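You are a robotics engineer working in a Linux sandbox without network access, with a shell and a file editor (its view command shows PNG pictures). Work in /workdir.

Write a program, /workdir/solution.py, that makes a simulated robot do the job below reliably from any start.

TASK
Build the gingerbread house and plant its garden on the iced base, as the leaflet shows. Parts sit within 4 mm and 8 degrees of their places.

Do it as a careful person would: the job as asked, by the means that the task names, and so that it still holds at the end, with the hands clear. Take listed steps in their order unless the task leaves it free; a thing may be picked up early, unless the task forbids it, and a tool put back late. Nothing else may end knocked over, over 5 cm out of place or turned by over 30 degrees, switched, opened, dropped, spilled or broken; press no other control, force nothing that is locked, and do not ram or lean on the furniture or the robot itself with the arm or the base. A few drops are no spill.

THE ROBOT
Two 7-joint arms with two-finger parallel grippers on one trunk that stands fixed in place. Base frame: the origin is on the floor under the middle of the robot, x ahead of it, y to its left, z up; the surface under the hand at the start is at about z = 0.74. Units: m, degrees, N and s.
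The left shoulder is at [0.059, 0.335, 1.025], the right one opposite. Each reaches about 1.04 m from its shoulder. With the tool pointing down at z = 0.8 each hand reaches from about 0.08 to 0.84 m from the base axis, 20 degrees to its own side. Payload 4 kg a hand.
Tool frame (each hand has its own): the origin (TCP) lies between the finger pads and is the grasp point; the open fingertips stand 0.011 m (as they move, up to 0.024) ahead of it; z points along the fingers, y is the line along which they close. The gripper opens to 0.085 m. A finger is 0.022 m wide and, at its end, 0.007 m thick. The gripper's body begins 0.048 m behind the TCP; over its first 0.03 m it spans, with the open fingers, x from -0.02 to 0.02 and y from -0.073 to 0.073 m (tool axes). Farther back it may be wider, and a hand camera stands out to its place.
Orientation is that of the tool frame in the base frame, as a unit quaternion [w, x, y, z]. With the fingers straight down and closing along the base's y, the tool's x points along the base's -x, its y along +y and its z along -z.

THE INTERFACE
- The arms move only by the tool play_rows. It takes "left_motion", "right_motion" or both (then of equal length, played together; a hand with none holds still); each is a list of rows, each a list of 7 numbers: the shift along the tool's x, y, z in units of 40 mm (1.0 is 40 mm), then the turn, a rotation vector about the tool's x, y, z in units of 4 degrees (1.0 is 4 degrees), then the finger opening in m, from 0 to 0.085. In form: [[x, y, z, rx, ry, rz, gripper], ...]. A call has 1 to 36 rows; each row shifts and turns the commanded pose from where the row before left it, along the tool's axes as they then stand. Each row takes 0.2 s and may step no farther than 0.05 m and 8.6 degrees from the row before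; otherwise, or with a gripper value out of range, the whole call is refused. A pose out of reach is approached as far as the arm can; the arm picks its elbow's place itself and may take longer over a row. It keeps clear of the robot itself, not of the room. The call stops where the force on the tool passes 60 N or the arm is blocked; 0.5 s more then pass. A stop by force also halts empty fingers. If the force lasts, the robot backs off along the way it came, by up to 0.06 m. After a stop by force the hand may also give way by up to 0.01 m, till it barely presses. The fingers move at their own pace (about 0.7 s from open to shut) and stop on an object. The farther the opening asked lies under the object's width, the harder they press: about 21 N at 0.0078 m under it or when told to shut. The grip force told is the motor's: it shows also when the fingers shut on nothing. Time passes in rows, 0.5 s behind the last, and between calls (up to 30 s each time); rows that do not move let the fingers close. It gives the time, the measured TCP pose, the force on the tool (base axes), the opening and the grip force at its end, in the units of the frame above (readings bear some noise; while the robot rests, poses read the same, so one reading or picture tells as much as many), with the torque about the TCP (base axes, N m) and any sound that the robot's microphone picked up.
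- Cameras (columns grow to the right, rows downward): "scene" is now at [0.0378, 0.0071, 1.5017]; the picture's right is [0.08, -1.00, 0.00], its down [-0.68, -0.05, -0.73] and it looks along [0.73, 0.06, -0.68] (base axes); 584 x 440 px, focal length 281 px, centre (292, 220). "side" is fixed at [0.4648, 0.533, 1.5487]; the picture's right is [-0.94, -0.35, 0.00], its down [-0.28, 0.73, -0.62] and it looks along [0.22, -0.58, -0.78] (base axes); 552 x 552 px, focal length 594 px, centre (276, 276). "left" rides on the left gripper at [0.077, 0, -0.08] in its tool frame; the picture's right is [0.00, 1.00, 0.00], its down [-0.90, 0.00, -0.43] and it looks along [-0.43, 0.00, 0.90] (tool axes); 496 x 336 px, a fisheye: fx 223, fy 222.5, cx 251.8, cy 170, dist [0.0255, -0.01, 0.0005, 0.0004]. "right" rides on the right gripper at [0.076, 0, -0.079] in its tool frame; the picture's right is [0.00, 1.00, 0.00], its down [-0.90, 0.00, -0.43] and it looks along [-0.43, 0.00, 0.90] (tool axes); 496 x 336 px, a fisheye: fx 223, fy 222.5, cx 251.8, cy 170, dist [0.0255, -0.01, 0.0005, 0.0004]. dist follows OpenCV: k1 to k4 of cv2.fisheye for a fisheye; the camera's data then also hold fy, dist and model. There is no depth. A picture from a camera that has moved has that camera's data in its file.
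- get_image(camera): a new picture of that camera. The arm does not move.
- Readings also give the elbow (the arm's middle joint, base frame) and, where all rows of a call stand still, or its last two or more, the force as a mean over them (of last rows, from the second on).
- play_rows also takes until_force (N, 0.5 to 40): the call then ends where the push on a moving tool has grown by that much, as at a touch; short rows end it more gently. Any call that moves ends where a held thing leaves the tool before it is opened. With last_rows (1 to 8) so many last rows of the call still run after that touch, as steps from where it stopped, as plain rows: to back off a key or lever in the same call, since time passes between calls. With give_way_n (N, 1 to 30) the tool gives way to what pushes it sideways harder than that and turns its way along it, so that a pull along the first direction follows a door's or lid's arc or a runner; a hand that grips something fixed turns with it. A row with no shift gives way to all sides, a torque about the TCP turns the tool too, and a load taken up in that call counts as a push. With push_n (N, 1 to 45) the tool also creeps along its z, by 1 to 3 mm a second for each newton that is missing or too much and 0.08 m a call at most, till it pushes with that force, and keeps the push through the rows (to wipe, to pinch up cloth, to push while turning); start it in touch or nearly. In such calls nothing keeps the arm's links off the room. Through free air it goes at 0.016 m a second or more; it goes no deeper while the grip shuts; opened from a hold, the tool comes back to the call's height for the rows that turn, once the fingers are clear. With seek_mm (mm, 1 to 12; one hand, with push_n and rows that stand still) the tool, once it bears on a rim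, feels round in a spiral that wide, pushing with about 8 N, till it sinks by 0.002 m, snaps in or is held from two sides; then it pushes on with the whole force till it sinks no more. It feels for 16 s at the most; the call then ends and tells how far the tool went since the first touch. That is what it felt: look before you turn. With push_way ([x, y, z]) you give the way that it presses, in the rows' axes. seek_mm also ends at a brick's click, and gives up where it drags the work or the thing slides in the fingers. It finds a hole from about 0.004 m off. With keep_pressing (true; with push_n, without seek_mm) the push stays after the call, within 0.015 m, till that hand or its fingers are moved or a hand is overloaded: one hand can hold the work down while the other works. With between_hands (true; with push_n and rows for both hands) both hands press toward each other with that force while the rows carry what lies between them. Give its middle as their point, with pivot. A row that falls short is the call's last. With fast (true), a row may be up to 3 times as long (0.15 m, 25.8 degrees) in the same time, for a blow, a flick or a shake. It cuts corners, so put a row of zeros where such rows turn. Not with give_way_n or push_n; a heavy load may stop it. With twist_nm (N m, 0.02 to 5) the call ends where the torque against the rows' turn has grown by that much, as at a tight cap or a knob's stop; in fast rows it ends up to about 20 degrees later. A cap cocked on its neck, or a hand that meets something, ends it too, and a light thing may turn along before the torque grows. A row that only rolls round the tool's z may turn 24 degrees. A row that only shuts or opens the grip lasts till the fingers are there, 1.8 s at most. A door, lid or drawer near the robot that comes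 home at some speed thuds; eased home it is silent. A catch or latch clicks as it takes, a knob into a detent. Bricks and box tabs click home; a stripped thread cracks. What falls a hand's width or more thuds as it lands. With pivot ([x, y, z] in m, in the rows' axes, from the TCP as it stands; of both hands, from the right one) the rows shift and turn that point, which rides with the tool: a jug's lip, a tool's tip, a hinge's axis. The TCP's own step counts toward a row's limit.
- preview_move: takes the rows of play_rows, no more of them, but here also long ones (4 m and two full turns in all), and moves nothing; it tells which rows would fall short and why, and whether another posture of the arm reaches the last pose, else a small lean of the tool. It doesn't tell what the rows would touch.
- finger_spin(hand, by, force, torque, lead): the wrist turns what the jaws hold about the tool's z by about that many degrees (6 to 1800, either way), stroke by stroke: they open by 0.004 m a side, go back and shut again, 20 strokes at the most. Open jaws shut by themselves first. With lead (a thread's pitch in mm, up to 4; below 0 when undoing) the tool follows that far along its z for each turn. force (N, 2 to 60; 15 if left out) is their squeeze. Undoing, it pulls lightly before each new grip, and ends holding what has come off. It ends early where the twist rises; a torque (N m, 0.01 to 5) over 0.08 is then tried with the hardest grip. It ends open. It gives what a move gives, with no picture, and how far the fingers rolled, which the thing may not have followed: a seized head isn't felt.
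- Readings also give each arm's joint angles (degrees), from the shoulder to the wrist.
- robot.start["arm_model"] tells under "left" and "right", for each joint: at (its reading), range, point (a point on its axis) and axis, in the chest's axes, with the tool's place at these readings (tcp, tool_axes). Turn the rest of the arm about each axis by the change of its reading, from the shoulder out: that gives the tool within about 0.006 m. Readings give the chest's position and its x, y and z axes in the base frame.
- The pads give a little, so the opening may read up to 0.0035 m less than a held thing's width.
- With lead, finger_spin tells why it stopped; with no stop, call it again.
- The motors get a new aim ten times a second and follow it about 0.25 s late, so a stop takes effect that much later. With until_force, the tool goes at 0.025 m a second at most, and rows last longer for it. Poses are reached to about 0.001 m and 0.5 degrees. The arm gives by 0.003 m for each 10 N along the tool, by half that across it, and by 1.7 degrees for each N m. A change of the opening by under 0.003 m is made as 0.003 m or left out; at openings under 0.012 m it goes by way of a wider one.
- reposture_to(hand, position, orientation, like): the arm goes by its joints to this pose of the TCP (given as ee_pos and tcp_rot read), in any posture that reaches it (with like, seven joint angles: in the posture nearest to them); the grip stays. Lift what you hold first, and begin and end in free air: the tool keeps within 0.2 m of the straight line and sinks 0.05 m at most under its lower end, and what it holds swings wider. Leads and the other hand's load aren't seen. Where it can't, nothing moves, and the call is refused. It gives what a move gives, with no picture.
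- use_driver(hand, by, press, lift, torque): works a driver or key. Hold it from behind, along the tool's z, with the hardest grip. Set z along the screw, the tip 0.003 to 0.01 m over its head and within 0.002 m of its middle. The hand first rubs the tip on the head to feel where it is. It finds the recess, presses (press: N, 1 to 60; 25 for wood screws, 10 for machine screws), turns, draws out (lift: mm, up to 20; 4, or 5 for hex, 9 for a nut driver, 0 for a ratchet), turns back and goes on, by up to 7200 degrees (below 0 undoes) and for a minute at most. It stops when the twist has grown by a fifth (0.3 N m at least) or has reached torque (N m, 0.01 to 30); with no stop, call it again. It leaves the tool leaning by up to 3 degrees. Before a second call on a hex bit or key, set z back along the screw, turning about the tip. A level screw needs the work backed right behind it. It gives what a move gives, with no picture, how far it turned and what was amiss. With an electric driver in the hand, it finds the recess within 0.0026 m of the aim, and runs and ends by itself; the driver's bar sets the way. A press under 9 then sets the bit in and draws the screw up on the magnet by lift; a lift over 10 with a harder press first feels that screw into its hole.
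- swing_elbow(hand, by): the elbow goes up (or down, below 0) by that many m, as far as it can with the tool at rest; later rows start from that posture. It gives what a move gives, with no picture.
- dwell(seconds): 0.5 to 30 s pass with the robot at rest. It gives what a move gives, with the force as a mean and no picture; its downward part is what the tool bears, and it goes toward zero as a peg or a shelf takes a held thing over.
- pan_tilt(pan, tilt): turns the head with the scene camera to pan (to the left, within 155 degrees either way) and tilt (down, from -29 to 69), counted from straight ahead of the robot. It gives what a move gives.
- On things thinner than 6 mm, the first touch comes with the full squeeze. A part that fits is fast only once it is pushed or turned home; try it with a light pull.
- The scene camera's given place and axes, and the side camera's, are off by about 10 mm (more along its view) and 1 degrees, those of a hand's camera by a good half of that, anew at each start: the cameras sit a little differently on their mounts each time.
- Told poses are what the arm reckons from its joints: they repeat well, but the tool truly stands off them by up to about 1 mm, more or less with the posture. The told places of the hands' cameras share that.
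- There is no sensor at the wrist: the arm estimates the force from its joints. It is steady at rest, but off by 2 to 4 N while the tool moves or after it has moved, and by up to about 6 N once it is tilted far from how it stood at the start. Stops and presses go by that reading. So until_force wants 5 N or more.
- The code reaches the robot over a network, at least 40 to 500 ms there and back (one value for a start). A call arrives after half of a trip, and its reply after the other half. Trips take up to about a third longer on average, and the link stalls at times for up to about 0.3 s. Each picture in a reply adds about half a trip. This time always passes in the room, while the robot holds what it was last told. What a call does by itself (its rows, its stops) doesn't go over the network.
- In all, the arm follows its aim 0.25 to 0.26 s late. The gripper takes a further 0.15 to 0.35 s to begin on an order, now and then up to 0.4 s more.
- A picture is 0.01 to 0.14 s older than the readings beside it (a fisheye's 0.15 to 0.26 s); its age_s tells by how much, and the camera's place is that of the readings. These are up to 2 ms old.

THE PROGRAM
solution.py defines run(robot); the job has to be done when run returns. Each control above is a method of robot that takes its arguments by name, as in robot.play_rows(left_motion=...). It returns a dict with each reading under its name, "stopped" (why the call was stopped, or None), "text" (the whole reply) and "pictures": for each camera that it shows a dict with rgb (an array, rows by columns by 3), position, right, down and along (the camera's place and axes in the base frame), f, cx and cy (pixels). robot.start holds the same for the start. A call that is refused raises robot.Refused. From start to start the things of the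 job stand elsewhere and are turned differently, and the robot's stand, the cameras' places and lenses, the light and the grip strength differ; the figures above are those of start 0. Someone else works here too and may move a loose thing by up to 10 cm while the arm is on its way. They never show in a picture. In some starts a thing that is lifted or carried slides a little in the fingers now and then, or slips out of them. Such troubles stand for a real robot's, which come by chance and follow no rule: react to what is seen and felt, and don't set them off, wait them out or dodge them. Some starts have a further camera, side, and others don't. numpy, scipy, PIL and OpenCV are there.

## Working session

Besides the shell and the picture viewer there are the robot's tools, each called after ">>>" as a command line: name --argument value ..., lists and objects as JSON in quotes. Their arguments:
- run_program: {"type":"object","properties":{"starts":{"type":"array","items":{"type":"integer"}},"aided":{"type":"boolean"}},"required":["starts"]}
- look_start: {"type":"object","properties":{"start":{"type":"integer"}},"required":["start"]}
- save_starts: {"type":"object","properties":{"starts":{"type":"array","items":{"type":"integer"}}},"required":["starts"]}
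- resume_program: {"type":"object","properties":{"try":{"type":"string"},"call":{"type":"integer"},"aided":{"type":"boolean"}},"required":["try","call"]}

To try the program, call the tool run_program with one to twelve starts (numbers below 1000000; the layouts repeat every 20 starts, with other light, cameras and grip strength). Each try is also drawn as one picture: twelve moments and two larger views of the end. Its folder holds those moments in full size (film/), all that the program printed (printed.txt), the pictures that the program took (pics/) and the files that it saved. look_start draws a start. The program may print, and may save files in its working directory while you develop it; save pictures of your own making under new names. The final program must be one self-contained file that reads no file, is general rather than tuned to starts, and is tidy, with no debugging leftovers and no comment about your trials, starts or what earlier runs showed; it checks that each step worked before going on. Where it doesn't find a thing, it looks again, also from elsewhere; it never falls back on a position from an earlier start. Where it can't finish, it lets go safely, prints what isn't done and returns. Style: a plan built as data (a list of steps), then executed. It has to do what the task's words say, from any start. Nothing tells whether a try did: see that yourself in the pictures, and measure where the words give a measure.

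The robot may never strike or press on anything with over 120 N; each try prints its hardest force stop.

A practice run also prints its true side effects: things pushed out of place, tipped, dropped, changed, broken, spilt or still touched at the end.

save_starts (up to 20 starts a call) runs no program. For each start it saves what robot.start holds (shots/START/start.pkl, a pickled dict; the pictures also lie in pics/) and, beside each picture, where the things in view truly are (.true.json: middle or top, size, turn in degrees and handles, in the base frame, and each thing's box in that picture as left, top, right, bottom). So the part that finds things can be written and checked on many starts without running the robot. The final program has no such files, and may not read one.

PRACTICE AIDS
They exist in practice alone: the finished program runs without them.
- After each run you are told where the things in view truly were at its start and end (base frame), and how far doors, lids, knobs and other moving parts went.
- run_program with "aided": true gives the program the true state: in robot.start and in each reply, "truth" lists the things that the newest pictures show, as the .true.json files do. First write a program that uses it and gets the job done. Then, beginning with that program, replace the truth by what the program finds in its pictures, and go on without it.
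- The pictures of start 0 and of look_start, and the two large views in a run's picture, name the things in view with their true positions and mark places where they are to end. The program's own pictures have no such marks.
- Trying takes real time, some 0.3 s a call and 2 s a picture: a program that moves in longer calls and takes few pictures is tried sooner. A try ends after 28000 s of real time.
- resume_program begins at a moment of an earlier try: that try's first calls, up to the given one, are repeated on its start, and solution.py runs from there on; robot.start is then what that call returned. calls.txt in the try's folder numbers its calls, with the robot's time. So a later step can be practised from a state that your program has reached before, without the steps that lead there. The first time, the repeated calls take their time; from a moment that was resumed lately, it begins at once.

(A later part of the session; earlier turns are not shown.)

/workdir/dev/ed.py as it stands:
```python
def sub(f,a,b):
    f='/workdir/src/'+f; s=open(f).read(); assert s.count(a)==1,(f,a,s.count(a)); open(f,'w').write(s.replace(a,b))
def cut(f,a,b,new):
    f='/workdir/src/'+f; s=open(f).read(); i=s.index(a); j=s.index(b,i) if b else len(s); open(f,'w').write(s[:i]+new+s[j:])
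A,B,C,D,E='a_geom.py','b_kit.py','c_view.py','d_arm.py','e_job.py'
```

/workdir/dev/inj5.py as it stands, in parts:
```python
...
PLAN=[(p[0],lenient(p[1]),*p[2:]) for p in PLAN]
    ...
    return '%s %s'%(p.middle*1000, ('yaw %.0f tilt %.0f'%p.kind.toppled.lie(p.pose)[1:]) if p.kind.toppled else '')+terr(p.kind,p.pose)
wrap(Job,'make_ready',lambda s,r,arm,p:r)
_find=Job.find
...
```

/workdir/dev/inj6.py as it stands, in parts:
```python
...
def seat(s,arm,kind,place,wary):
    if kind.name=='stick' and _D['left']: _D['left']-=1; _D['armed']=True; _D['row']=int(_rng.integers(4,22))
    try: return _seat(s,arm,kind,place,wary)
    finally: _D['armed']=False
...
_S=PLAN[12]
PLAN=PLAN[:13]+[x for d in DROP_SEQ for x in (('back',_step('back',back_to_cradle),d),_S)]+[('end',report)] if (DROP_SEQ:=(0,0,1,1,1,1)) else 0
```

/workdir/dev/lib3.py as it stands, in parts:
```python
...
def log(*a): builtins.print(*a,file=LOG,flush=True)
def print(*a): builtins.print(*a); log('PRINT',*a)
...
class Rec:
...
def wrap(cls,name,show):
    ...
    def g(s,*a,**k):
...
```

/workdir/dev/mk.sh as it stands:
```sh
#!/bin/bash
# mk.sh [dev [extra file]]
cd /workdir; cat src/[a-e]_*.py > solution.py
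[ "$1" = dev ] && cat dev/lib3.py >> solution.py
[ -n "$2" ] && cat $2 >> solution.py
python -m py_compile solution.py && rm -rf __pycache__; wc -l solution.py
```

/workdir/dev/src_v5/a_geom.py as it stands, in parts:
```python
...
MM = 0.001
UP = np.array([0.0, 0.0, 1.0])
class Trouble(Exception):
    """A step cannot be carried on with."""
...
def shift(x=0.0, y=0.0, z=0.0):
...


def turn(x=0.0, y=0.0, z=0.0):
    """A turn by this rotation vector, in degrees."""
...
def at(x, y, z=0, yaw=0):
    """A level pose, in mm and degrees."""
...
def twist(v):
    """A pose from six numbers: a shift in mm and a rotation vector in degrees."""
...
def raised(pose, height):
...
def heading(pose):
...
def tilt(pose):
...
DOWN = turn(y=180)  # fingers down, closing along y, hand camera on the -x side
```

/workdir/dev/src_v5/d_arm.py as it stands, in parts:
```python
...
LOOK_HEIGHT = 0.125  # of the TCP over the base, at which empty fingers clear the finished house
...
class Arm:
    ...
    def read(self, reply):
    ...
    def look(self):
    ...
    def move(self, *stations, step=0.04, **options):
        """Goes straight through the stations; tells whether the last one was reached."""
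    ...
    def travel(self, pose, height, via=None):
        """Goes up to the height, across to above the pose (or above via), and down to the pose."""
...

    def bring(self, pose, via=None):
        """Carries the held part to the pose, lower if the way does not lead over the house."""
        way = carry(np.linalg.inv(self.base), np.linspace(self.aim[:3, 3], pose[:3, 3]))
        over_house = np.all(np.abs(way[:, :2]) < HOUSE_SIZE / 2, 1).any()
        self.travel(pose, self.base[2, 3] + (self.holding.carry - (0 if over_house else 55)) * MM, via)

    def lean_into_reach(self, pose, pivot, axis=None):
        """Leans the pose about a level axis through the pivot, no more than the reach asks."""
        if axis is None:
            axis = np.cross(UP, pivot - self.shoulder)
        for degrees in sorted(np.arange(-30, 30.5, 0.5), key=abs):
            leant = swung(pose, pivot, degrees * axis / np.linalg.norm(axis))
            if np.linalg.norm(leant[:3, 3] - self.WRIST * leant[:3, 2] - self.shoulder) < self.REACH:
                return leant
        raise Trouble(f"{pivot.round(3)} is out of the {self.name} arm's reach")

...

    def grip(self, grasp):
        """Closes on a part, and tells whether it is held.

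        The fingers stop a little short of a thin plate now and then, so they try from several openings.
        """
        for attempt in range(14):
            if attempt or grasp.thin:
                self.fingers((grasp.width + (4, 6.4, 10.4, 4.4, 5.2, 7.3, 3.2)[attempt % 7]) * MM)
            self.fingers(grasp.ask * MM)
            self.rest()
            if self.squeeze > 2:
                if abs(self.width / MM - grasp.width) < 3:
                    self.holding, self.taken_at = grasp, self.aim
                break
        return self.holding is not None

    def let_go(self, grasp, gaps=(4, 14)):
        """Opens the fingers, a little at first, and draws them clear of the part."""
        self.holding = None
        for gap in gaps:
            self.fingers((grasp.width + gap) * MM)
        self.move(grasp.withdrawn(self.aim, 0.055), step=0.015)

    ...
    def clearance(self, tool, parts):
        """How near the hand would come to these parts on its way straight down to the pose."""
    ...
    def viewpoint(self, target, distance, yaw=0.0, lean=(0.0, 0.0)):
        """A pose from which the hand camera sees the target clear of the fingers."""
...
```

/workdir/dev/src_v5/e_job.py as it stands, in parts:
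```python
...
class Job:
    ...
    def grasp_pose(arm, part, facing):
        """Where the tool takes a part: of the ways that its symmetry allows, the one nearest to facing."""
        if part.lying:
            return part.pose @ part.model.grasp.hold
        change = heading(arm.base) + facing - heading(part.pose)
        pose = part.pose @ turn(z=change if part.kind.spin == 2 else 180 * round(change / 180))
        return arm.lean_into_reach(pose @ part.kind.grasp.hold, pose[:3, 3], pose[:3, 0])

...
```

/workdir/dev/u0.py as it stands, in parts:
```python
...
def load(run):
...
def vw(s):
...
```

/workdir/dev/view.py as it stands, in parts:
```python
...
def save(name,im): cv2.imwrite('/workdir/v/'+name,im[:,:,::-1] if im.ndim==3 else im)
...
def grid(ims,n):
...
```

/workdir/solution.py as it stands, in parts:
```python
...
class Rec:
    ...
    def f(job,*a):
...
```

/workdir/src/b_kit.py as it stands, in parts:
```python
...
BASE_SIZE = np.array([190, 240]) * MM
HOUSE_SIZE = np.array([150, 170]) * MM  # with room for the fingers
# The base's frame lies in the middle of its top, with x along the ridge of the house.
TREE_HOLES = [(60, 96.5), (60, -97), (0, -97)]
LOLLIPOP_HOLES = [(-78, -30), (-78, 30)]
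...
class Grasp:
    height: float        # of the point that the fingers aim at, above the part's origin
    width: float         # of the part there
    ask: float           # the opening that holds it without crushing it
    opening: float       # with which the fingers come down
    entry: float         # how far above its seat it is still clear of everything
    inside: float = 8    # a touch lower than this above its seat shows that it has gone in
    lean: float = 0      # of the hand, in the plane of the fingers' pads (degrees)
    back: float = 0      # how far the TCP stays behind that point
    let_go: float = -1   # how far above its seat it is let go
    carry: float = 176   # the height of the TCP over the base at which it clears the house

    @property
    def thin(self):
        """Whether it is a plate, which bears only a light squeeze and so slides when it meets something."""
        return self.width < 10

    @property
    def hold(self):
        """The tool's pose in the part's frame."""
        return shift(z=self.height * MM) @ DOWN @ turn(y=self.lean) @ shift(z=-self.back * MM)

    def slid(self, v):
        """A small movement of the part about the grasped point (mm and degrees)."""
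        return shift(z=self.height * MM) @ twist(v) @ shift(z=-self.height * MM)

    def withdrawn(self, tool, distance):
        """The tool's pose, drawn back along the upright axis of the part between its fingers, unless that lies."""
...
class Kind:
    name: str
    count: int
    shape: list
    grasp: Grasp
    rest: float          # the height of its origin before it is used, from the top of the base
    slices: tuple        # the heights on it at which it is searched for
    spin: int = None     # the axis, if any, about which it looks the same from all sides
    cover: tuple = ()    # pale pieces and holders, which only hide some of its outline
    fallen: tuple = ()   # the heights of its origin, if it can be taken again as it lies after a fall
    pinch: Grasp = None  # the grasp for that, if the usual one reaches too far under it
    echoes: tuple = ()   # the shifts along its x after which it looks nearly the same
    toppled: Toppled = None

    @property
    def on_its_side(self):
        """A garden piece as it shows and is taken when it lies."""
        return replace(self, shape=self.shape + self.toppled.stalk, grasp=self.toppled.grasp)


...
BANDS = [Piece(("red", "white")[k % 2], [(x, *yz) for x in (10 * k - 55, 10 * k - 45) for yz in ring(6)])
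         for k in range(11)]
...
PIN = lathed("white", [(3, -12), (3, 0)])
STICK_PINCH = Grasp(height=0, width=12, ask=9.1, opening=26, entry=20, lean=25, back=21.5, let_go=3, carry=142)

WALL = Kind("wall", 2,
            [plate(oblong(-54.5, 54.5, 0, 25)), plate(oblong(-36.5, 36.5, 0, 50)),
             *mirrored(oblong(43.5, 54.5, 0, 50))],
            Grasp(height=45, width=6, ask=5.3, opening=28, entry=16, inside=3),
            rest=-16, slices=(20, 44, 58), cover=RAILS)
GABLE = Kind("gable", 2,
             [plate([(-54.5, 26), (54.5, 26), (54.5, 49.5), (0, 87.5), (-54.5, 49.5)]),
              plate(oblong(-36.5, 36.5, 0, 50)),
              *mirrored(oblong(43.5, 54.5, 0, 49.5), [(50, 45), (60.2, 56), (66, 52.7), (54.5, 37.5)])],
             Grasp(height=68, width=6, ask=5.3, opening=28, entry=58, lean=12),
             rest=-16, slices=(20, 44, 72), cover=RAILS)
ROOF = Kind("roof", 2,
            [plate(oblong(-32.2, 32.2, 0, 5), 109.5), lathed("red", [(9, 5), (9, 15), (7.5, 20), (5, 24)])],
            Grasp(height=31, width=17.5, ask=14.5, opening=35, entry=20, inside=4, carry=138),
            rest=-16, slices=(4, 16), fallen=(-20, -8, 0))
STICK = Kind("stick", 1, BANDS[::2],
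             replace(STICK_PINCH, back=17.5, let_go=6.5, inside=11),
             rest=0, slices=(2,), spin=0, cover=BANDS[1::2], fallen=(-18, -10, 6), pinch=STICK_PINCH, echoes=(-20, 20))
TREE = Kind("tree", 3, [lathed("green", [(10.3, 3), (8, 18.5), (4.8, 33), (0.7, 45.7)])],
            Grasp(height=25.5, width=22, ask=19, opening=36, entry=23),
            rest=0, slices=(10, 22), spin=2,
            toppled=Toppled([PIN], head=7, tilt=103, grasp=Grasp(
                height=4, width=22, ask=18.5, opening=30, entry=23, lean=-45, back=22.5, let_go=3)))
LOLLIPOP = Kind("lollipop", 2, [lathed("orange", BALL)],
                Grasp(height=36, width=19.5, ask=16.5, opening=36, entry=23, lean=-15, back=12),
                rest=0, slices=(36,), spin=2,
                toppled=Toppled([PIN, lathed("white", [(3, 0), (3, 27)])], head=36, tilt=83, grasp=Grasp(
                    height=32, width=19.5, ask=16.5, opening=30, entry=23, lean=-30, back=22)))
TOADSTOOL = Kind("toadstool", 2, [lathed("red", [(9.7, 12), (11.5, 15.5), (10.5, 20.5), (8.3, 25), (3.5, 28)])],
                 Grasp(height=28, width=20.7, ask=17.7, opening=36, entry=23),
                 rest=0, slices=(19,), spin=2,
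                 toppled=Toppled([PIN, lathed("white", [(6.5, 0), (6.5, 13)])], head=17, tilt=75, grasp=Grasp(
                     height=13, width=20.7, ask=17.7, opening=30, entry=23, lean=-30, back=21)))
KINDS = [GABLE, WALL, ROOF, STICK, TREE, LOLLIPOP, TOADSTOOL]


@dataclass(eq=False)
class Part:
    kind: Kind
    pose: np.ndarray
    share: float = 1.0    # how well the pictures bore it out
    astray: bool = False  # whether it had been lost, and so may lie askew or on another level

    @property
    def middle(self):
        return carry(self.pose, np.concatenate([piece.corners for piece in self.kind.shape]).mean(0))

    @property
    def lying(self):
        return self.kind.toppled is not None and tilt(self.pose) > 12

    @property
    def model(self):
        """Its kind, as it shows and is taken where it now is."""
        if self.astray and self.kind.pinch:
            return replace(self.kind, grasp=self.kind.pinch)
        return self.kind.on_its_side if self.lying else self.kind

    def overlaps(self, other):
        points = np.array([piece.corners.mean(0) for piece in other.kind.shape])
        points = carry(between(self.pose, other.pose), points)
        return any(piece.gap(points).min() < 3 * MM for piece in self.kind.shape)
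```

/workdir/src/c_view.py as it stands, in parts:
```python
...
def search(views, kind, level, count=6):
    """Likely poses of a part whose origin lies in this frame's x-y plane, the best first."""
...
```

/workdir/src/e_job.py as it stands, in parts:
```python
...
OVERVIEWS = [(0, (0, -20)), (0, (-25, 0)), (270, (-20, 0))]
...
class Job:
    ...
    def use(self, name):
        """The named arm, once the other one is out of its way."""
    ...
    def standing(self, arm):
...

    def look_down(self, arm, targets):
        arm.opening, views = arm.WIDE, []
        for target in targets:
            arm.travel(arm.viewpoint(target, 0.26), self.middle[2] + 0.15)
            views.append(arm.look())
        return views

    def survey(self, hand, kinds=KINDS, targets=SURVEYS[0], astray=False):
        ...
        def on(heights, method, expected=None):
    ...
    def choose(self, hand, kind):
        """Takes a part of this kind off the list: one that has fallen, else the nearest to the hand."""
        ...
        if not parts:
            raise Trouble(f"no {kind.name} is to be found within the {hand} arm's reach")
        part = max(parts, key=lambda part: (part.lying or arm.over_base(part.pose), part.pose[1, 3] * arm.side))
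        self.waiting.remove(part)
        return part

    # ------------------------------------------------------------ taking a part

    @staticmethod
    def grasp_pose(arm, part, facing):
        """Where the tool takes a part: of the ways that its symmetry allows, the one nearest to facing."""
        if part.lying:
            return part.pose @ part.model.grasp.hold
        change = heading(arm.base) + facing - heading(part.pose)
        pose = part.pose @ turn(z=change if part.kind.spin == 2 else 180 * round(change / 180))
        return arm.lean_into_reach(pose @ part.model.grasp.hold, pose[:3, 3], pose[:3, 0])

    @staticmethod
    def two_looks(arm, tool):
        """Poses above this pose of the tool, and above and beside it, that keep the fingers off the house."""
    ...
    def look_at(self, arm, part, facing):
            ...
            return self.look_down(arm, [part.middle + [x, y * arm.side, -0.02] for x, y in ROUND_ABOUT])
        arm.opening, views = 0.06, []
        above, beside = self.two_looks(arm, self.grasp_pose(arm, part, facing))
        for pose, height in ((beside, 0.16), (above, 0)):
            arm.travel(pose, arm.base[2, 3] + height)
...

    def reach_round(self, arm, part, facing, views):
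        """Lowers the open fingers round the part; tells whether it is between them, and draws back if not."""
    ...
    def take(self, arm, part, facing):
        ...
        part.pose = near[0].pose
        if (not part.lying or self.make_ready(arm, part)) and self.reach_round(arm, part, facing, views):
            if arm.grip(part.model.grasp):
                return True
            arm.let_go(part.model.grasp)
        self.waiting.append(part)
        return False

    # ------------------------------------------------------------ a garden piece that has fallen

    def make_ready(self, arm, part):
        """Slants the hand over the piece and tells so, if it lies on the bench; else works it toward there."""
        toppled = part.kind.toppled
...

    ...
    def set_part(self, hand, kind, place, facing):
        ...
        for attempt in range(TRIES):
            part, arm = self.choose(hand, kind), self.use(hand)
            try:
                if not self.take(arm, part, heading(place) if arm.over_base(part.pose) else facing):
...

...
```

View /workdir/v/z6.png

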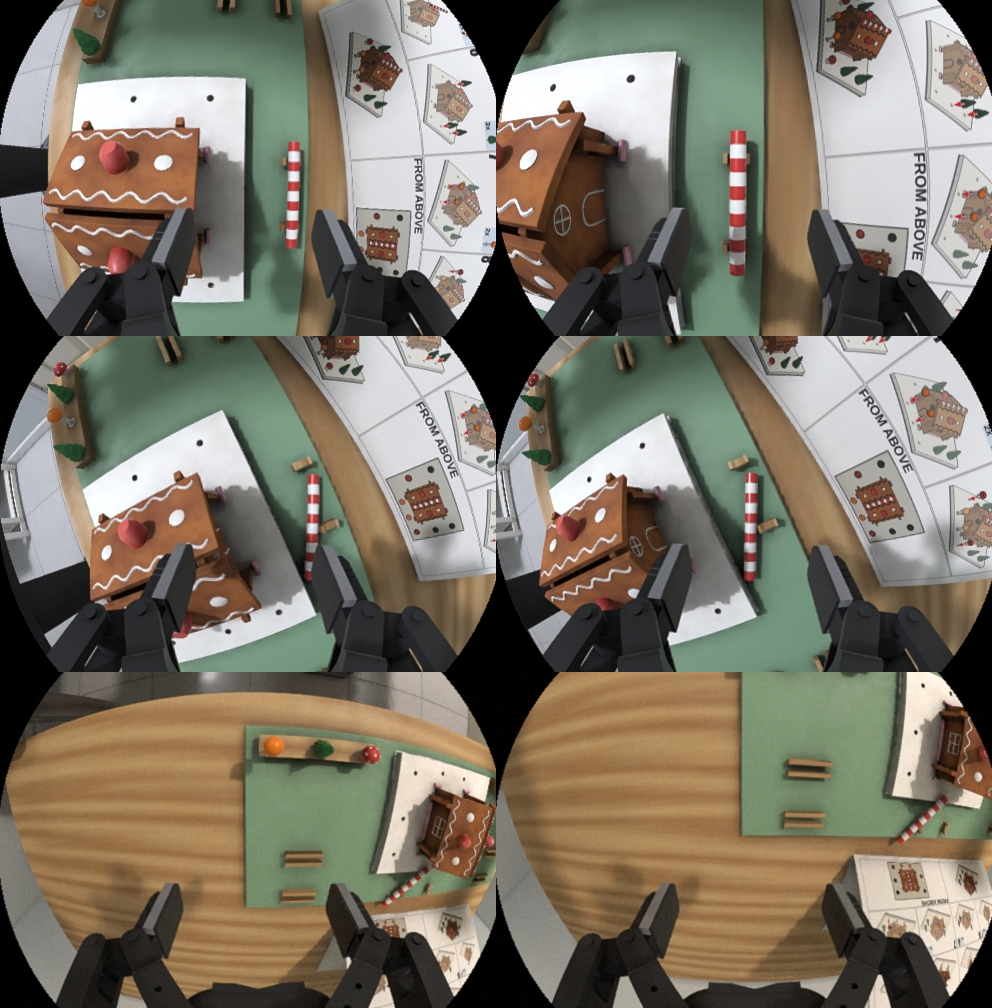

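```bash
cd /workdir && python3 - <<'E'
exec(open('dev/ed.py').read())
sub(B,'''    pinch: Grasp = None  # the grasp for that, if the usual one reaches too far under it
''','')
sub(B,'''             replace(STICK_PINCH, back=17.5, let_go=6.5, inside=11),
             rest=0, slices=(2,), spin=0, cover=BANDS[1::2], fallen=(-18, -10, 6), pinch=STICK_PINCH, echoes=(-20, 20))
''','''             Grasp(height=0, width=12, ask=9.1, opening=26, entry=20, inside=11, lean=25, back=17.5, let_go=6.5,
                   carry=142),
             rest=0, slices=(2,), spin=0, cover=BANDS[1::2], fallen=(-18, -10, 6), echoes=(-20, 20))
''')
sub(B,'''STICK_PINCH = Grasp(height=0, width=12, ask=9.1, opening=26, entry=20, lean=25, back=21.5, let_go=3, carry=142)
''','')
sub(B,'''    back: float = 0      # how far the TCP stays behind that point
''','''    back: float = 0      # how far the TCP stays behind that point
    along: float = 0     # how far that point lies along the part's x
''')
sub(B,"return shift(z=self.height * MM) @ DOWN @ turn(y=self.lean)","return at(self.along, 0, self.height) @ DOWN @ turn(y=self.lean)")
sub(B,"return shift(z=self.height * MM) @ twist(v) @ shift(z=-self.height * MM)","return at(self.along, 0, self.height) @ twist(v) @ at(-self.along, 0, -self.height)")
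sub(B,'''KINDS = [GABLE, WALL, ROOF, STICK, TREE, LOLLIPOP, TOADSTOOL]
''','''KINDS = [GABLE, WALL, ROOF, STICK, TREE, LOLLIPOP, TOADSTOOL]


def pinch(along, lean):
    """A grasp of the stick in which the corners of the fingertips end just above what it lies on."""
    depth = (5.5 - 11 * math.sin(math.radians(lean))) / math.cos(math.radians(lean))
    return replace(STICK.grasp, along=along, lean=lean, back=23.7 - depth, opening=22, let_go=2.5)
''')
sub(B,'''    astray: bool = False  # whether it had been lost, and so may lie askew or on another level
''','''    astray: bool = False  # whether it had been lost, and so may lie askew or on another level
    pinches: tuple = ()   # the grasps that have been chosen for the fallen stick, the present one last
''')
sub(B,'''        return self.kind.toppled is not None and tilt(self.pose) > 12
''','''        """Whether it has fallen so that it cannot be taken in the usual way."""
        return tilt(self.pose) > 12 if self.kind.toppled else self.astray and self.kind is STICK
''')
sub(B,'''        if self.astray and self.kind.pinch:
            return replace(self.kind, grasp=self.kind.pinch)
''','''        if self.pinches:
            return replace(self.kind, grasp=self.pinches[-1])
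''')
sub(D,'''            if np.linalg.norm(leant[:3, 3] - self.WRIST * leant[:3, 2] - self.shoulder) < self.REACH:
''','''            if self.reaches(leant):
''')
sub(D,'''    def lean_into_reach(self''','''    def reaches(self, pose):
        return np.linalg.norm(pose[:3, 3] - self.WRIST * pose[:3, 2] - self.shoulder) < self.REACH

    def lean_into_reach(self''')
sub(D,'''    def grip(self, grasp):''','''    def spread(self, opening):
        """Sets the opening for the next move, once the fingers are too high to catch under the eaves."""
        rise = self.base[2, 3] + LOOK_HEIGHT - self.aim[2, 3]
        if rise > 0.01:
            self.move(raised(self.aim, rise))
        self.opening = opening

    def grip(self, grasp):''')
sub(E,'''        arm.opening, views = arm.WIDE, []
        for target in targets:
            arm.travel(arm.viewpoint(target, 0.26), self.middle[2] + 0.15)
            views.append(arm.look())
        return views
''','''        return arm.tour([arm.viewpoint(target, 0.26) for target in targets], 0.15)
''')
sub(E,'''    def look_down(self, arm, targets):''','''    @staticmethod
    def look_down(arm, targets):''')
sub(E,'''        arm.opening, views = arm.WIDE, []
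        for yaw, lean in OVERVIEWS:
            arm.travel(arm.viewpoint(self.middle + 0.04 * UP, 0.24, yaw, lean), self.middle[2] + 0.19)
            views.append(arm.look())
        return views
''','''        return arm.tour([arm.viewpoint(self.middle + 0.04 * UP, 0.24, yaw, lean) for yaw, lean in OVERVIEWS], 0.19)
''')
sub(D,'''    def bring(self''','''    def tour(self, poses, height):
        """Takes a picture from each pose, with open fingers, and goes between them this high over the base."""
        self.spread(self.WIDE)
        views = []
        for pose in poses:
            self.travel(pose, self.base[2, 3] + height)
            views.append(self.look())
        return views

    def bring(self''')
sub(E,'''        arm.opening, views = 0.06, []
        above, beside = self.two_looks(arm, self.grasp_pose(arm, part, facing))
''','''        arm.spread(0.06)
        (above, beside), views = self.two_looks(arm, self.grasp_pose(arm, part, facing)), []
''')
sub(E,'''        arm.opening, views = 0.06, []
        for pose in self.two_looks''','''        arm.spread(0.06)
        views = []
        for pose in self.two_looks''')
sub(E,"pose @ part.model.grasp.hold, pose[:3, 3], pose[:3, 0])","pose @ part.kind.grasp.hold, pose[:3, 3], pose[:3, 0])")
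sub(E,'''        if (not part.lying or self.make_ready(arm, part)) and self.reach_round(arm, part, facing, views):
''','''        make_ready = self.aim_at_stick if part.kind is STICK else self.aim_at_piece
        if (not part.lying or make_ready(arm, part)) and self.reach_round(arm, part, facing, views):
''')
sub(E,'''    # ------------------------------------------------------------ a garden piece that has fallen

    def make_ready(self, arm, part):
''','''    # ------------------------------------------------------------ the stick or a garden piece after a fall

    def aim_at_stick(self, arm, part):
        """Brings the hand over a spot on the stick that has not been tried, within reach and clear of the house."""
        others, tried = self.waiting + self.standing(arm), [grasp.along for grasp in part.pinches]
        spots = sorted((0, -16, 16, -32, 32), key=tried.count)
        for along, roll, lean, half in itertools.product(spots, (0, -8, 8, -16, 16), (25, 10, 38, 50), (0, 180)):
            pose, grasp = part.pose @ turn(z=half) @ turn(x=roll), pinch(along, lean)
            tool = pose @ grasp.hold
            above = grasp.withdrawn(tool, 0.055)
            arm.opening = grasp.opening * MM
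            if arm.reaches(above) and all(arm.clearance(station, others) > 5 * MM for station in (tool, above)):
                part.pose, part.pinches = pose, (*part.pinches, grasp)
                arm.travel(above, arm.base[2, 3] + 0.15)
                return True
        raise Trouble("the stick lies where the hand cannot get at it")

    def aim_at_piece(self, arm, part):
''')
sub(E,'''"""Slants the hand over the piece and tells so''','''"""Slants the hand over the garden piece and tells so''')
sub(E,'''            part, arm = self.choose(hand, kind), self.use(hand)
''','''            part = self.choose(hand, kind)
            nearer = "left" if part.middle[1] > self.middle[1] else "right"
            arm = self.use(nearer if kind is STICK and part.lying else hand)  # either hand reaches the ridge
''')
E
sed -i "s/wrap(Job,'make_ready'/wrap(Job,'aim_at_piece'/" dev/inj5.py
cat > dev/z7.py <<'E'
exec(open('dev/u0.py').read())
class R: start={f'{h}_{k}':v for h in('left','right') for k,v in dict(tcp_rot=[0,0,1,0],ee_pos=[.4,0,1],grip_width=.08,grip_force=0).items()}|dict(stopped=None)
job=Job(R); job.built=[Part(p[3],p[4]) for p in PLAN[6:12]]
for a in job.arms: a.base=shift(.653,-.01,.764); a.travel=lambda *x:None
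for x,y,z,h in [(782,-41,754,64),(782,-53,763,158),(786,35,762,36),(715,-109,770,96),(775,-23,754,82),(665,-10,859,0),(799,-10,764,90),(735,-10,770,90),(735,-10,770,60),(750,-10,765,30),(760,-10,754,90),(653,-100,770,0),(653,-90,770,0),(653,90,770,20),(830,-10,746,90)]:
    p=Part(STICK,at(x,y,z,h),astray=True); arm=job.arms[0 if y>-10 else 1]; t=time.time(); out=[]
    for k in range(3):
        p.pose=at(x,y,z,h)
        try: job.aim_at_stick(arm,p); g=p.pinches[-1]; out.append((g.along,g.lean,round(tilt(p.pose)),round(heading(p.pose)),round(arm.clearance(p.pose@g.hold,job.standing(arm))*1000)))
        except Trouble: out.append(None); break
    print((x,y,z,h),out,'%.1fs'%(time.time()-t))
arm=job.arms[1]; arm.opening=.026
for x,y,z,h in [(782,-41,754,64),(715,-109,770,96),(775,-23,754,82),(799,-10,764,90)]:
    print(round(1000*arm.clearance(job.grasp_pose(arm,Part(STICK,at(x,y,z+4,h)),-90),job.standing(arm))))
E
python3 dev/z7.py
```

```text
(782, -41, 754, 64) [(0, 38, 16, -116, 12), (-16, 50, 16, -116, 6), (16, 25, 8, -116, 7)] 0.4s
(782, -53, 763, 158) [(0, 25, 0, 158, 9), (-16, 25, 0, 158, 24), (16, 10, 8, 158, 11)] 0.1s
(786, 35, 762, 36) [(0, 10, 16, -144, 18), (-16, 25, 8, -144, 14), (16, 10, 8, -144, 6)] 0.2s
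(715, -109, 770, 96) [(0, 25, 0, -84, 25), (-16, 25, 0, -84, 9), (16, 25, 0, -84, 41)] 0.1s
(775, -23, 754, 82) [(0, 50, 8, -98, 9), (16, 50, 0, -98, 9), (32, 38, 0, -98, 9)] 0.5s
(665, -10, 859, 0) [(0, 25, 0, 180, 7), (-16, 25, 0, 180, 7), (16, 25, 0, 180, 7)] 0.1s
(799, -10, 764, 90) [(0, 38, 8, -90, 12), (-16, 38, 8, -90, 10), (16, 25, 8, -90, 12)] 0.1s
(735, -10, 770, 90) [None] 0.8s
(735, -10, 770, 60) [None] 1.0s
(750, -10, 765, 30) [(-32, 25, 16, -150, 5), (-32, 25, 16, -150, 5), (-32, 25, 16, -150, 5)] 2.9s
(760, -10, 754, 90) [(32, 50, 0, -90, 11), (32, 50, 0, -90, 11), (32, 50, 0, -90, 11)] 1.7s
(653, -100, 770, 0) [(0, 10, 16, 180, 5), (0, 10, 16, 180, 5), (0, 10, 16, 180, 5)] 3.5s
(653, -90, 770, 0) [None] 1.7s
(653, 90, 770, 20) [(0, 10, 8, 20, 8), (-16, 25, 16, 20, 13), (16, 10, 8, 20, 10)] 0.5s
(830, -10, 746, 90) [(0, 25, 16, -90, 27), (-16, 25, 16, -90, 27), (16, 25, 16, -90, 27)] 0.2s
-6
22
-5
8
```

```bash
cd /workdir && python3 - <<'E'
exec(open('dev/ed.py').read())
sub(B,'''HOUSE_SIZE = np.array([150, 170]) * MM  # with room for the fingers
''','''HOUSE_SIZE = np.array([150, 170]) * MM  # with room for the fingers
EAVES = np.array([60, 72, 40]) * MM     # a corner of the space that the roofs overhang
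''')
sub(B,'''    @property
    def middle(self):
        return carry(self.pose, np.concatenate([piece.corners for piece in self.kind.shape]).mean(0))
''','''    @property
    def corners(self):
        return carry(self.pose, np.concatenate([piece.corners for piece in self.kind.shape]))

    @property
    def middle(self):
        return self.corners.mean(0)
''')
sub(E,'''            if arm.grip(part.model.grasp):
                return True
''','''            if arm.grip(part.model.grasp):
                if part.kind.fallen:
                    arm.draw_out(part)
                return True
''')
sub(D,'''    def let_go(self''','''    def draw_out(self, part):
        """Moves a part that has just been taken away from the house, if it reaches under the eaves."""
        if np.all(np.abs(carry(np.linalg.inv(self.base), part.corners)) < EAVES, 1).any():
            outward = (part.middle - self.base[:3, 3])[:2]
            lifted = raised(self.aim, 0.008)
            self.move(lifted, shift(*0.03 * outward / np.linalg.norm(outward)) @ lifted, step=0.004)

    def let_go(self''')
E
sed -i 's/(0,0,1,1,1,1)/(1,1,1,1,1,1)/; s/integers(4,22)/integers(6,20)/' dev/inj6.py
cat >> dev/inj6.py <<'E'
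wrap(Job,'aim_at_stick',lambda s,r,arm,p:(arm.name,p.pinches[-1].along,p.pinches[-1].lean,round(tilt(p.pose)),round(heading(p.pose))))
E
cat > dev/sg.sh <<'E'
#!/bin/bash
sed -n '/== pepper/,$p' /workdir/runs/$1/log.txt | python3 -c "
import sys,re
last=None
for l in sys.stdin:
    l=re.sub(r' +',' ',l.strip())
    if l.startswith('TRUE'):
        T=eval(l[5:]); s=' '.join('%s%s'%(n.strip()[0],(*c,round(y))) for n,c,y,t in T if n=='stick' or abs(c[0]-652.5)>2.6 or abs(abs(c[1]+10)-35)>2)
        s=s.replace(', ',',')
        if s!=last: print('  ',s)
        last=s
    elif re.search('INJ|Stopp|aim_at|left the tool|grip.*False',l): print(re.sub('#\d+ ','',l)[:110])
    elif l.startswith('lower') and abs(float(l.split('[')[1].split(']')[0].split()[2]))>3.4: print(l)
    elif 'reach_round' in l and float(re.search(r'([\d.]+)/',l)[1])<0.6: print(l)
"
E
chmod +x dev/sg.sh; dev/mk.sh dev dev/inj6.py
```

```text
1408 solution.py
```

>>> run_program --starts '[913,914,915]' --aided true

```text
start 913: the program ran to its end; ended at 668 s after 449 calls; force stops 0; side effects: none; picture: runs/050_start913/film.png
truly, at the start (base frame, m): gingerbread wall middle [0.723, 0.235, 0.773], turned -90.0 degrees; gingerbread gable middle [0.793, 0.235, 0.792], turned -90.0 degrees; gingerbread roof middle [0.648, 0.235, 0.759], turned 0.0 degrees; gingerbread wall middle [0.723, -0.255, 0.773], turned -90.0 degrees; gingerbread gable middle [0.793, -0.255, 0.792], turned -90.0 degrees; gingerbread roof middle [0.648, -0.255, 0.759], turned 0.0 degrees; peppermint stick middle [0.799, -0.01, 0.764], turned 0.0 degrees; sugar tree middle [0.568, 0.155, 0.78], turned -90.0 degrees; sugar tree middle [0.568, 0.251, 0.78], turned -90.0 degrees; sugar tree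 middle [0.568, -0.25, 0.78], turned -90.0 degrees; orange lollipop middle [0.568, 0.203, 0.78], turned -90.0 degrees; orange lollipop middle [0.568, -0.31, 0.78], turned -90.0 degrees; red toadstool middle [0.568, 0.299, 0.771], turned -90.0 degrees; red toadstool middle [0.568, -0.19, 0.771], turned -90.0 degrees; iced base middle [0.653, -0.01, 0.759], turned -90.0 degrees; green work board middle [0.683, -0.01, 0.752], turned -90.0 degrees
truly, at the end (base frame, m): gingerbread wall middle [0.653, 0.03, 0.789], turned 180.0 degrees; gingerbread gable middle [0.613, -0.009, 0.808], turned -90.0 degrees; gingerbread roof middle [0.652, 0.026, 0.842], turned 89.0 degrees; gingerbread wall middle [0.653, -0.05, 0.789], turned 0.0 degrees; gingerbread gable middle [0.693, -0.01, 0.808], turned -90.0 degrees; gingerbread roof middle [0.653, -0.044, 0.842], turned -91.0 degrees; peppermint stick middle [0.652, -0.009, 0.859], turned -91.0 degrees; sugar tree middle [0.568, 0.155, 0.78], turned -90.0 degrees; sugar tree middle [0.568, 0.251, 0.78], turned -90.0 degrees; sugar tree middle [0.568, -0.25, 0.78], turned -90.0 degrees; orange lollipop middle [0.568, 0.203, 0.78], turned -90.0 degrees; orange lollipop middle [0.568, -0.31, 0.78], turned -90.0 degrees; red toadstool middle [0.568, 0.299, 0.771], turned -90.0 degrees; red toadstool middle [0.568, -0.19, 0.771], turned -90.0 degrees
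Stopped at 'back': name 'STICK_PINCH' is not defined. Not done: back; peppermint stick on the ridge; back; peppermint stick on the ridge; back; peppermint stick on the ridge; back; peppermint stick on the ridge; back; peppermint stick on the ridge; back; peppermint stick on the ridge; end.

start 914: the program ran to its end; ended at 574 s after 426 calls; force stops 0; side effects: none; picture: runs/050_start914/film.png
truly, at the start (base frame, m): gingerbread wall middle [0.723, 0.235, 0.773], turned -90.0 degrees; gingerbread gable middle [0.793, 0.235, 0.792], turned -90.0 degrees; gingerbread roof middle [0.648, 0.235, 0.759], turned 0.0 degrees; gingerbread wall middle [0.723, -0.255, 0.773], turned -90.0 degrees; gingerbread gable middle [0.793, -0.255, 0.792], turned -90.0 degrees; gingerbread roof middle [0.648, -0.255, 0.759], turned 0.0 degrees; peppermint stick middle [0.799, -0.01, 0.764], turned 0.0 degrees; sugar tree middle [0.568, 0.155, 0.78], turned -90.0 degrees; sugar tree middle [0.568, 0.251, 0.78], turned -90.0 degrees; sugar tree middle [0.568, -0.25, 0.78], turned -90.0 degrees; orange lollipop middle [0.568, 0.203, 0.78], turned -90.0 degrees; orange lollipop middle [0.568, -0.31, 0.78], turned -90.0 degrees; red toadstool middle [0.568, 0.299, 0.771], turned -90.0 degrees; red toadstool middle [0.568, -0.19, 0.771], turned -90.0 degrees; iced base middle [0.653, -0.01, 0.759], turned -90.0 degrees; green work board middle [0.683, -0.01, 0.752], turned -90.0 degrees
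truly, at the end (base frame, m): gingerbread wall middle [0.653, 0.03, 0.789], turned 179.0 degrees; gingerbread gable middle [0.613, -0.009, 0.808], turned -90.0 degrees; gingerbread roof middle [0.652, 0.025, 0.842], turned 89.0 degrees; gingerbread wall middle [0.653, -0.05, 0.789], turned -1.0 degrees; gingerbread gable middle [0.692, -0.01, 0.808], turned -90.0 degrees; gingerbread roof middle [0.653, -0.045, 0.842], turned -91.0 degrees; peppermint stick middle [0.652, -0.01, 0.859], turned -91.0 degrees; sugar tree middle [0.568, 0.155, 0.78], turned -90.0 degrees; sugar tree middle [0.568, 0.251, 0.78], turned -90.0 degrees; sugar tree middle [0.568, -0.25, 0.78], turned -90.0 degrees; orange lollipop middle [0.568, 0.203, 0.78], turned -90.0 degrees; orange lollipop middle [0.568, -0.31, 0.78], turned -90.0 degrees; red toadstool middle [0.568, 0.299, 0.771], turned -90.0 degrees; red toadstool middle [0.568, -0.19, 0.771], turned -90.0 degrees
Stopped at 'back': name 'STICK_PINCH' is not defined. Not done: back; peppermint stick on the ridge; back; peppermint stick on the ridge; back; peppermint stick on the ridge; back; peppermint stick on the ridge; back; peppermint stick on the ridge; back; peppermint stick on the ridge; end.

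start 915: the program ran to its end; ended at 769 s after 445 calls; force stops 0; side effects: none; picture: runs/050_start915/film.png
truly, at the start (base frame, m): gingerbread wall middle [0.723, 0.235, 0.773], turned -90.0 degrees; gingerbread gable middle [0.793, 0.235, 0.792], turned -90.0 degrees; gingerbread roof middle [0.648, 0.235, 0.759], turned 0.0 degrees; gingerbread wall middle [0.723, -0.255, 0.773], turned -90.0 degrees; gingerbread gable middle [0.793, -0.255, 0.792], turned -90.0 degrees; gingerbread roof middle [0.648, -0.255, 0.759], turned 0.0 degrees; peppermint stick middle [0.799, -0.01, 0.764], turned 0.0 degrees; sugar tree middle [0.568, 0.155, 0.78], turned -90.0 degrees; sugar tree middle [0.568, 0.251, 0.78], turned -90.0 degrees; sugar tree middle [0.568, -0.25, 0.78], turned -90.0 degrees; orange lollipop middle [0.568, 0.203, 0.78], turned -90.0 degrees; orange lollipop middle [0.568, -0.31, 0.78], turned -90.0 degrees; red toadstool middle [0.568, 0.299, 0.771], turned -90.0 degrees; red toadstool middle [0.568, -0.19, 0.771], turned -90.0 degrees; iced base middle [0.653, -0.01, 0.759], turned -90.0 degrees; green work board middle [0.683, -0.01, 0.752], turned -90.0 degrees
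truly, at the end (base frame, m): gingerbread wall middle [0.652, 0.03, 0.789], turned -180.0 degrees; gingerbread gable middle [0.613, -0.009, 0.808], turned -90.0 degrees; gingerbread roof middle [0.652, 0.025, 0.842], turned 90.0 degrees; gingerbread wall middle [0.652, -0.05, 0.789], turned 0.0 degrees; gingerbread gable middle [0.692, -0.01, 0.808], turned -90.0 degrees; gingerbread roof middle [0.653, -0.045, 0.842], turned -90.0 degrees; peppermint stick middle [0.652, -0.01, 0.858], turned -90.0 degrees; sugar tree middle [0.568, 0.155, 0.78], turned -90.0 degrees; sugar tree middle [0.568, 0.251, 0.78], turned -90.0 degrees; sugar tree middle [0.568, -0.25, 0.78], turned -90.0 degrees; orange lollipop middle [0.568, 0.203, 0.78], turned -90.0 degrees; orange lollipop middle [0.568, -0.31, 0.78], turned -90.0 degrees; red toadstool middle [0.568, 0.299, 0.771], turned -90.0 degrees; red toadstool middle [0.568, -0.19, 0.771], turned -90.0 degrees
Stopped at 'back': name 'STICK_PINCH' is not defined. Not done: back; peppermint stick on the ridge; back; peppermint stick on the ridge; back; peppermint stick on the ridge; back; peppermint stick on the ridge; back; peppermint stick on the ridge; back; peppermint stick on the ridge; end.
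```

```bash
cd /workdir && echo "STICK_PINCH=replace(STICK.grasp,back=21.5,let_go=3)" >> dev/inj6.py; dev/mk.sh dev dev/inj6.py; cat > dev/names.py <<'E'
import ast,builtins,sys,symtable
src=open('/workdir/solution.py').read(); top=symtable.symtable(src,'s','exec')
G={s.get_name() for s in top.get_symbols() if s.is_assigned() or s.is_imported() or s.is_namespace()}|set(dir(builtins)); used=set()
def walk(t):
    for s in t.get_symbols():
        if s.is_referenced() and (s.is_global() or t is top):
            used.add(s.get_name())
            if s.get_name() not in G: print('undefined',s.get_name(),'in',t.get_name())
    for c in t.get_children(): walk(c)
walk(top)
if len(sys.argv)>1:
    print('unused',G-used-set(dir(builtins)))
    T=ast.parse(src); attrs={n.attr for n in ast.walk(T) if isinstance(n,ast.Attribute)}
    print('unused methods',[f.name for c in T.body if isinstance(c,ast.ClassDef) for f in c.body if isinstance(f,ast.FunctionDef) and f.name not in attrs and f.name!='__init__'])
    print('long',[i+1 for i,l in enumerate(src.split('\n')) if len(l)>120])
E
python3 dev/names.py
```

```text
1409 solution.py
```

>>> run_program --starts '[913,914,915]' --aided true

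```text
start 913: the program ran to its end; ended at 907 s after 564 calls; force stops 0; side effects: none; picture: runs/051_start913/film.png
truly, at the start (base frame, m): gingerbread wall middle [0.723, 0.235, 0.773], turned -90.0 degrees; gingerbread gable middle [0.793, 0.235, 0.792], turned -90.0 degrees; gingerbread roof middle [0.648, 0.235, 0.759], turned 0.0 degrees; gingerbread wall middle [0.723, -0.255, 0.773], turned -90.0 degrees; gingerbread gable middle [0.793, -0.255, 0.792], turned -90.0 degrees; gingerbread roof middle [0.648, -0.255, 0.759], turned 0.0 degrees; peppermint stick middle [0.799, -0.01, 0.764], turned 0.0 degrees; sugar tree middle [0.568, 0.155, 0.78], turned -90.0 degrees; sugar tree middle [0.568, 0.251, 0.78], turned -90.0 degrees; sugar tree middle [0.568, -0.25, 0.78], turned -90.0 degrees; orange lollipop middle [0.568, 0.203, 0.78], turned -90.0 degrees; orange lollipop middle [0.568, -0.31, 0.78], turned -90.0 degrees; red toadstool middle [0.568, 0.299, 0.771], turned -90.0 degrees; red toadstool middle [0.568, -0.19, 0.771], turned -90.0 degrees; iced base middle [0.653, -0.01, 0.759], turned -90.0 degrees; green work board middle [0.683, -0.01, 0.752], turned -90.0 degrees
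truly, at the end (base frame, m): gingerbread wall middle [0.652, 0.03, 0.789], turned -180.0 degrees; gingerbread gable middle [0.613, -0.01, 0.808], turned -90.0 degrees; gingerbread roof middle [0.653, 0.025, 0.842], turned 90.0 degrees; gingerbread wall middle [0.652, -0.05, 0.789], turned 0.0 degrees; gingerbread gable middle [0.693, -0.01, 0.808], turned -90.0 degrees; gingerbread roof middle [0.653, -0.045, 0.842], turned -90.0 degrees; peppermint stick middle [0.779, -0.013, 0.754], turned 0.0 degrees; sugar tree middle [0.568, 0.155, 0.78], turned -90.0 degrees; sugar tree middle [0.568, 0.251, 0.78], turned -90.0 degrees; sugar tree middle [0.568, -0.25, 0.78], turned -90.0 degrees; orange lollipop middle [0.568, 0.203, 0.78], turned -90.0 degrees; orange lollipop middle [0.568, -0.31, 0.78], turned -90.0 degrees; red toadstool middle [0.568, 0.299, 0.771], turned -90.0 degrees; red toadstool middle [0.568, -0.19, 0.771], turned -90.0 degrees
The stick slipped out of the fingers; looking for it.
solution.py:599: RuntimeWarning: divide by zero encountered in power
  step = -np.linalg.solve(slopes.T * weights @ slopes + np.diag(slack ** -2.0),
solution.py:600: RuntimeWarning: invalid value encountered in divide
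  slopes.T @ (weights * miss) + v / slack ** 2)
Stopped at 'peppermint stick on the ridge': SVD did not converge. Not done: peppermint stick on the ridge; back; peppermint stick on the ridge; back; peppermint stick on the ridge; back; peppermint stick on the ridge; back; peppermint stick on the ridge; back; peppermint stick on the ridge; end.

start 914: the program ran to its end; ended at 1107 s after 724 calls; force stops 0; side effects: none; picture: runs/051_start914/film.png
truly, at the start (base frame, m): gingerbread wall middle [0.723, 0.235, 0.773], turned -90.0 degrees; gingerbread gable middle [0.793, 0.235, 0.792], turned -90.0 degrees; gingerbread roof middle [0.648, 0.235, 0.759], turned 0.0 degrees; gingerbread wall middle [0.723, -0.255, 0.773], turned -90.0 degrees; gingerbread gable middle [0.793, -0.255, 0.792], turned -90.0 degrees; gingerbread roof middle [0.648, -0.255, 0.759], turned 0.0 degrees; peppermint stick middle [0.799, -0.01, 0.764], turned 0.0 degrees; sugar tree middle [0.568, 0.155, 0.78], turned -90.0 degrees; sugar tree middle [0.568, 0.251, 0.78], turned -90.0 degrees; sugar tree middle [0.568, -0.25, 0.78], turned -90.0 degrees; orange lollipop middle [0.568, 0.203, 0.78], turned -90.0 degrees; orange lollipop middle [0.568, -0.31, 0.78], turned -90.0 degrees; red toadstool middle [0.568, 0.299, 0.771], turned -90.0 degrees; red toadstool middle [0.568, -0.19, 0.771], turned -90.0 degrees; iced base middle [0.653, -0.01, 0.759], turned -90.0 degrees; green work board middle [0.683, -0.01, 0.752], turned -90.0 degrees
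truly, at the end (base frame, m): gingerbread wall middle [0.653, 0.03, 0.789], turned 179.0 degrees; gingerbread gable middle [0.613, -0.009, 0.808], turned -90.0 degrees; gingerbread roof middle [0.653, 0.025, 0.842], turned 89.0 degrees; gingerbread wall middle [0.653, -0.05, 0.789], turned 0.0 degrees; gingerbread gable middle [0.693, -0.011, 0.808], turned -90.0 degrees; gingerbread roof middle [0.653, -0.045, 0.842], turned -91.0 degrees; peppermint stick middle [0.869, -0.152, 0.746], turned 178.0 degrees; sugar tree middle [0.568, 0.155, 0.78], turned -90.0 degrees; sugar tree middle [0.568, 0.251, 0.78], turned -90.0 degrees; sugar tree middle [0.568, -0.25, 0.78], turned -90.0 degrees; orange lollipop middle [0.568, 0.203, 0.78], turned -90.0 degrees; orange lollipop middle [0.568, -0.31, 0.78], turned -90.0 degrees; red toadstool middle [0.568, 0.299, 0.771], turned -90.0 degrees; red toadstool middle [0.568, -0.19, 0.771], turned -90.0 degrees
The stick slipped out of the fingers; looking for it.
Stopped at 'peppermint stick on the ridge': the stick could not be set in its place. Not done: peppermint stick on the ridge; back; peppermint stick on the ridge; back; peppermint stick on the ridge; back; peppermint stick on the ridge; back; peppermint stick on the ridge; back; peppermint stick on the ridge; end.

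start 915: the program ran to its end; ended at 1011 s after 559 calls; force stops 0; side effects: none; picture: runs/051_start915/film.png
truly, at the start (base frame, m): gingerbread wall middle [0.723, 0.235, 0.773], turned -90.0 degrees; gingerbread gable middle [0.793, 0.235, 0.792], turned -90.0 degrees; gingerbread roof middle [0.648, 0.235, 0.759], turned 0.0 degrees; gingerbread wall middle [0.723, -0.255, 0.773], turned -90.0 degrees; gingerbread gable middle [0.793, -0.255, 0.792], turned -90.0 degrees; gingerbread roof middle [0.648, -0.255, 0.759], turned 0.0 degrees; peppermint stick middle [0.799, -0.01, 0.764], turned 0.0 degrees; sugar tree middle [0.568, 0.155, 0.78], turned -90.0 degrees; sugar tree middle [0.568, 0.251, 0.78], turned -90.0 degrees; sugar tree middle [0.568, -0.25, 0.78], turned -90.0 degrees; orange lollipop middle [0.568, 0.203, 0.78], turned -90.0 degrees; orange lollipop middle [0.568, -0.31, 0.78], turned -90.0 degrees; red toadstool middle [0.568, 0.299, 0.771], turned -90.0 degrees; red toadstool middle [0.568, -0.19, 0.771], turned -90.0 degrees; iced base middle [0.653, -0.01, 0.759], turned -90.0 degrees; green work board middle [0.683, -0.01, 0.752], turned -90.0 degrees
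truly, at the end (base frame, m): gingerbread wall middle [0.653, 0.03, 0.789], turned 180.0 degrees; gingerbread gable middle [0.613, -0.009, 0.808], turned -90.0 degrees; gingerbread roof middle [0.652, 0.025, 0.842], turned 89.0 degrees; gingerbread wall middle [0.653, -0.05, 0.789], turned 0.0 degrees; gingerbread gable middle [0.693, -0.01, 0.808], turned -90.0 degrees; gingerbread roof middle [0.653, -0.045, 0.842], turned -91.0 degrees; peppermint stick middle [0.799, -0.011, 0.764], turned 0.0 degrees; sugar tree middle [0.568, 0.155, 0.78], turned -90.0 degrees; sugar tree middle [0.568, 0.251, 0.78], turned -90.0 degrees; sugar tree middle [0.568, -0.25, 0.78], turned -90.0 degrees; orange lollipop middle [0.568, 0.203, 0.78], turned -90.0 degrees; orange lollipop middle [0.568, -0.31, 0.78], turned -90.0 degrees; red toadstool middle [0.568, 0.299, 0.771], turned -90.0 degrees; red toadstool middle [0.568, -0.19, 0.771], turned -90.0 degrees
The stick slipped out of the fingers; looking for it.
solution.py:599: RuntimeWarning: divide by zero encountered in power
  step = -np.linalg.solve(slopes.T * weights @ slopes + np.diag(slack ** -2.0),
solution.py:600: RuntimeWarning: invalid value encountered in divide
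  slopes.T @ (weights * miss) + v / slack ** 2)
Stopped at 'peppermint stick on the ridge': SVD did not converge. Not done: peppermint stick on the ridge; back; peppermint stick on the ridge; back; peppermint stick on the ridge; back; peppermint stick on the ridge; back; peppermint stick on the ridge; back; peppermint stick on the ridge; end.
```

```bash
cd /workdir && dev/sg.sh 051_start914 | head -30; cat > dev/z6.py <<'E'
exec(open('dev/u0.py').read())
ims=[]
for run,idx in (('051_start914',(-1,-3)),):
    S=load(run)
    for i in idx: ims.append(vw(S[i]).rgb)
save('z6.png',grid(ims,2))
E
python3 dev/z6.py; grep -i -E "leaflet|card|sheet" truth_all.txt | head -3 | cut -c1-300
```

```text
   s(799,-10,764,0)
   s(652,-10,859,-91)
   s(799,-11,764,-1)
INJECT drop near [ 44.0 -5.0 142.0]
aim_at_stick ('right', 0, 25, 16, -92)
lower #581 [-2.8 -0.2 9.7] False sq 0.1
   s(869,-152,746,178)
aim_at_stick ('right', -16, 25, 16, -91)
lower #602 [-2.2 0.2 8.5] False sq 0.1
aim_at_stick ('right', 16, 25, 16, -92)
lower #623 [-1.3 -0.6 4.6] False sq 0.1
aim_at_stick ('right', -32, 25, 16, -92)
lower #644 [-0.7 0.6 4.0] False sq 0.1
aim_at_stick ('right', 32, 25, 16, -92)
lower #661 [ 0.3 -0.3 4.2] False sq 0.1
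aim_at_stick ('right', 0, 25, 16, -92)
lower #682 [-2.0 0.2 4.2] False sq 0.2
aim_at_stick ('right', -16, 25, 16, -92)
lower #703 [-2.0 0.2 4.6] False sq 0.2
aim_at_stick ('right', 16, 25, 16, -91)
lower #720 [-1.4 -0.1 5.9] False sq 0.1
PRINT Stopped at 'peppermint stick on the ridge': the stick could not be set in its place. Not done: peppermin<string>:11: SyntaxWarning: invalid escape sequence '\d'
```

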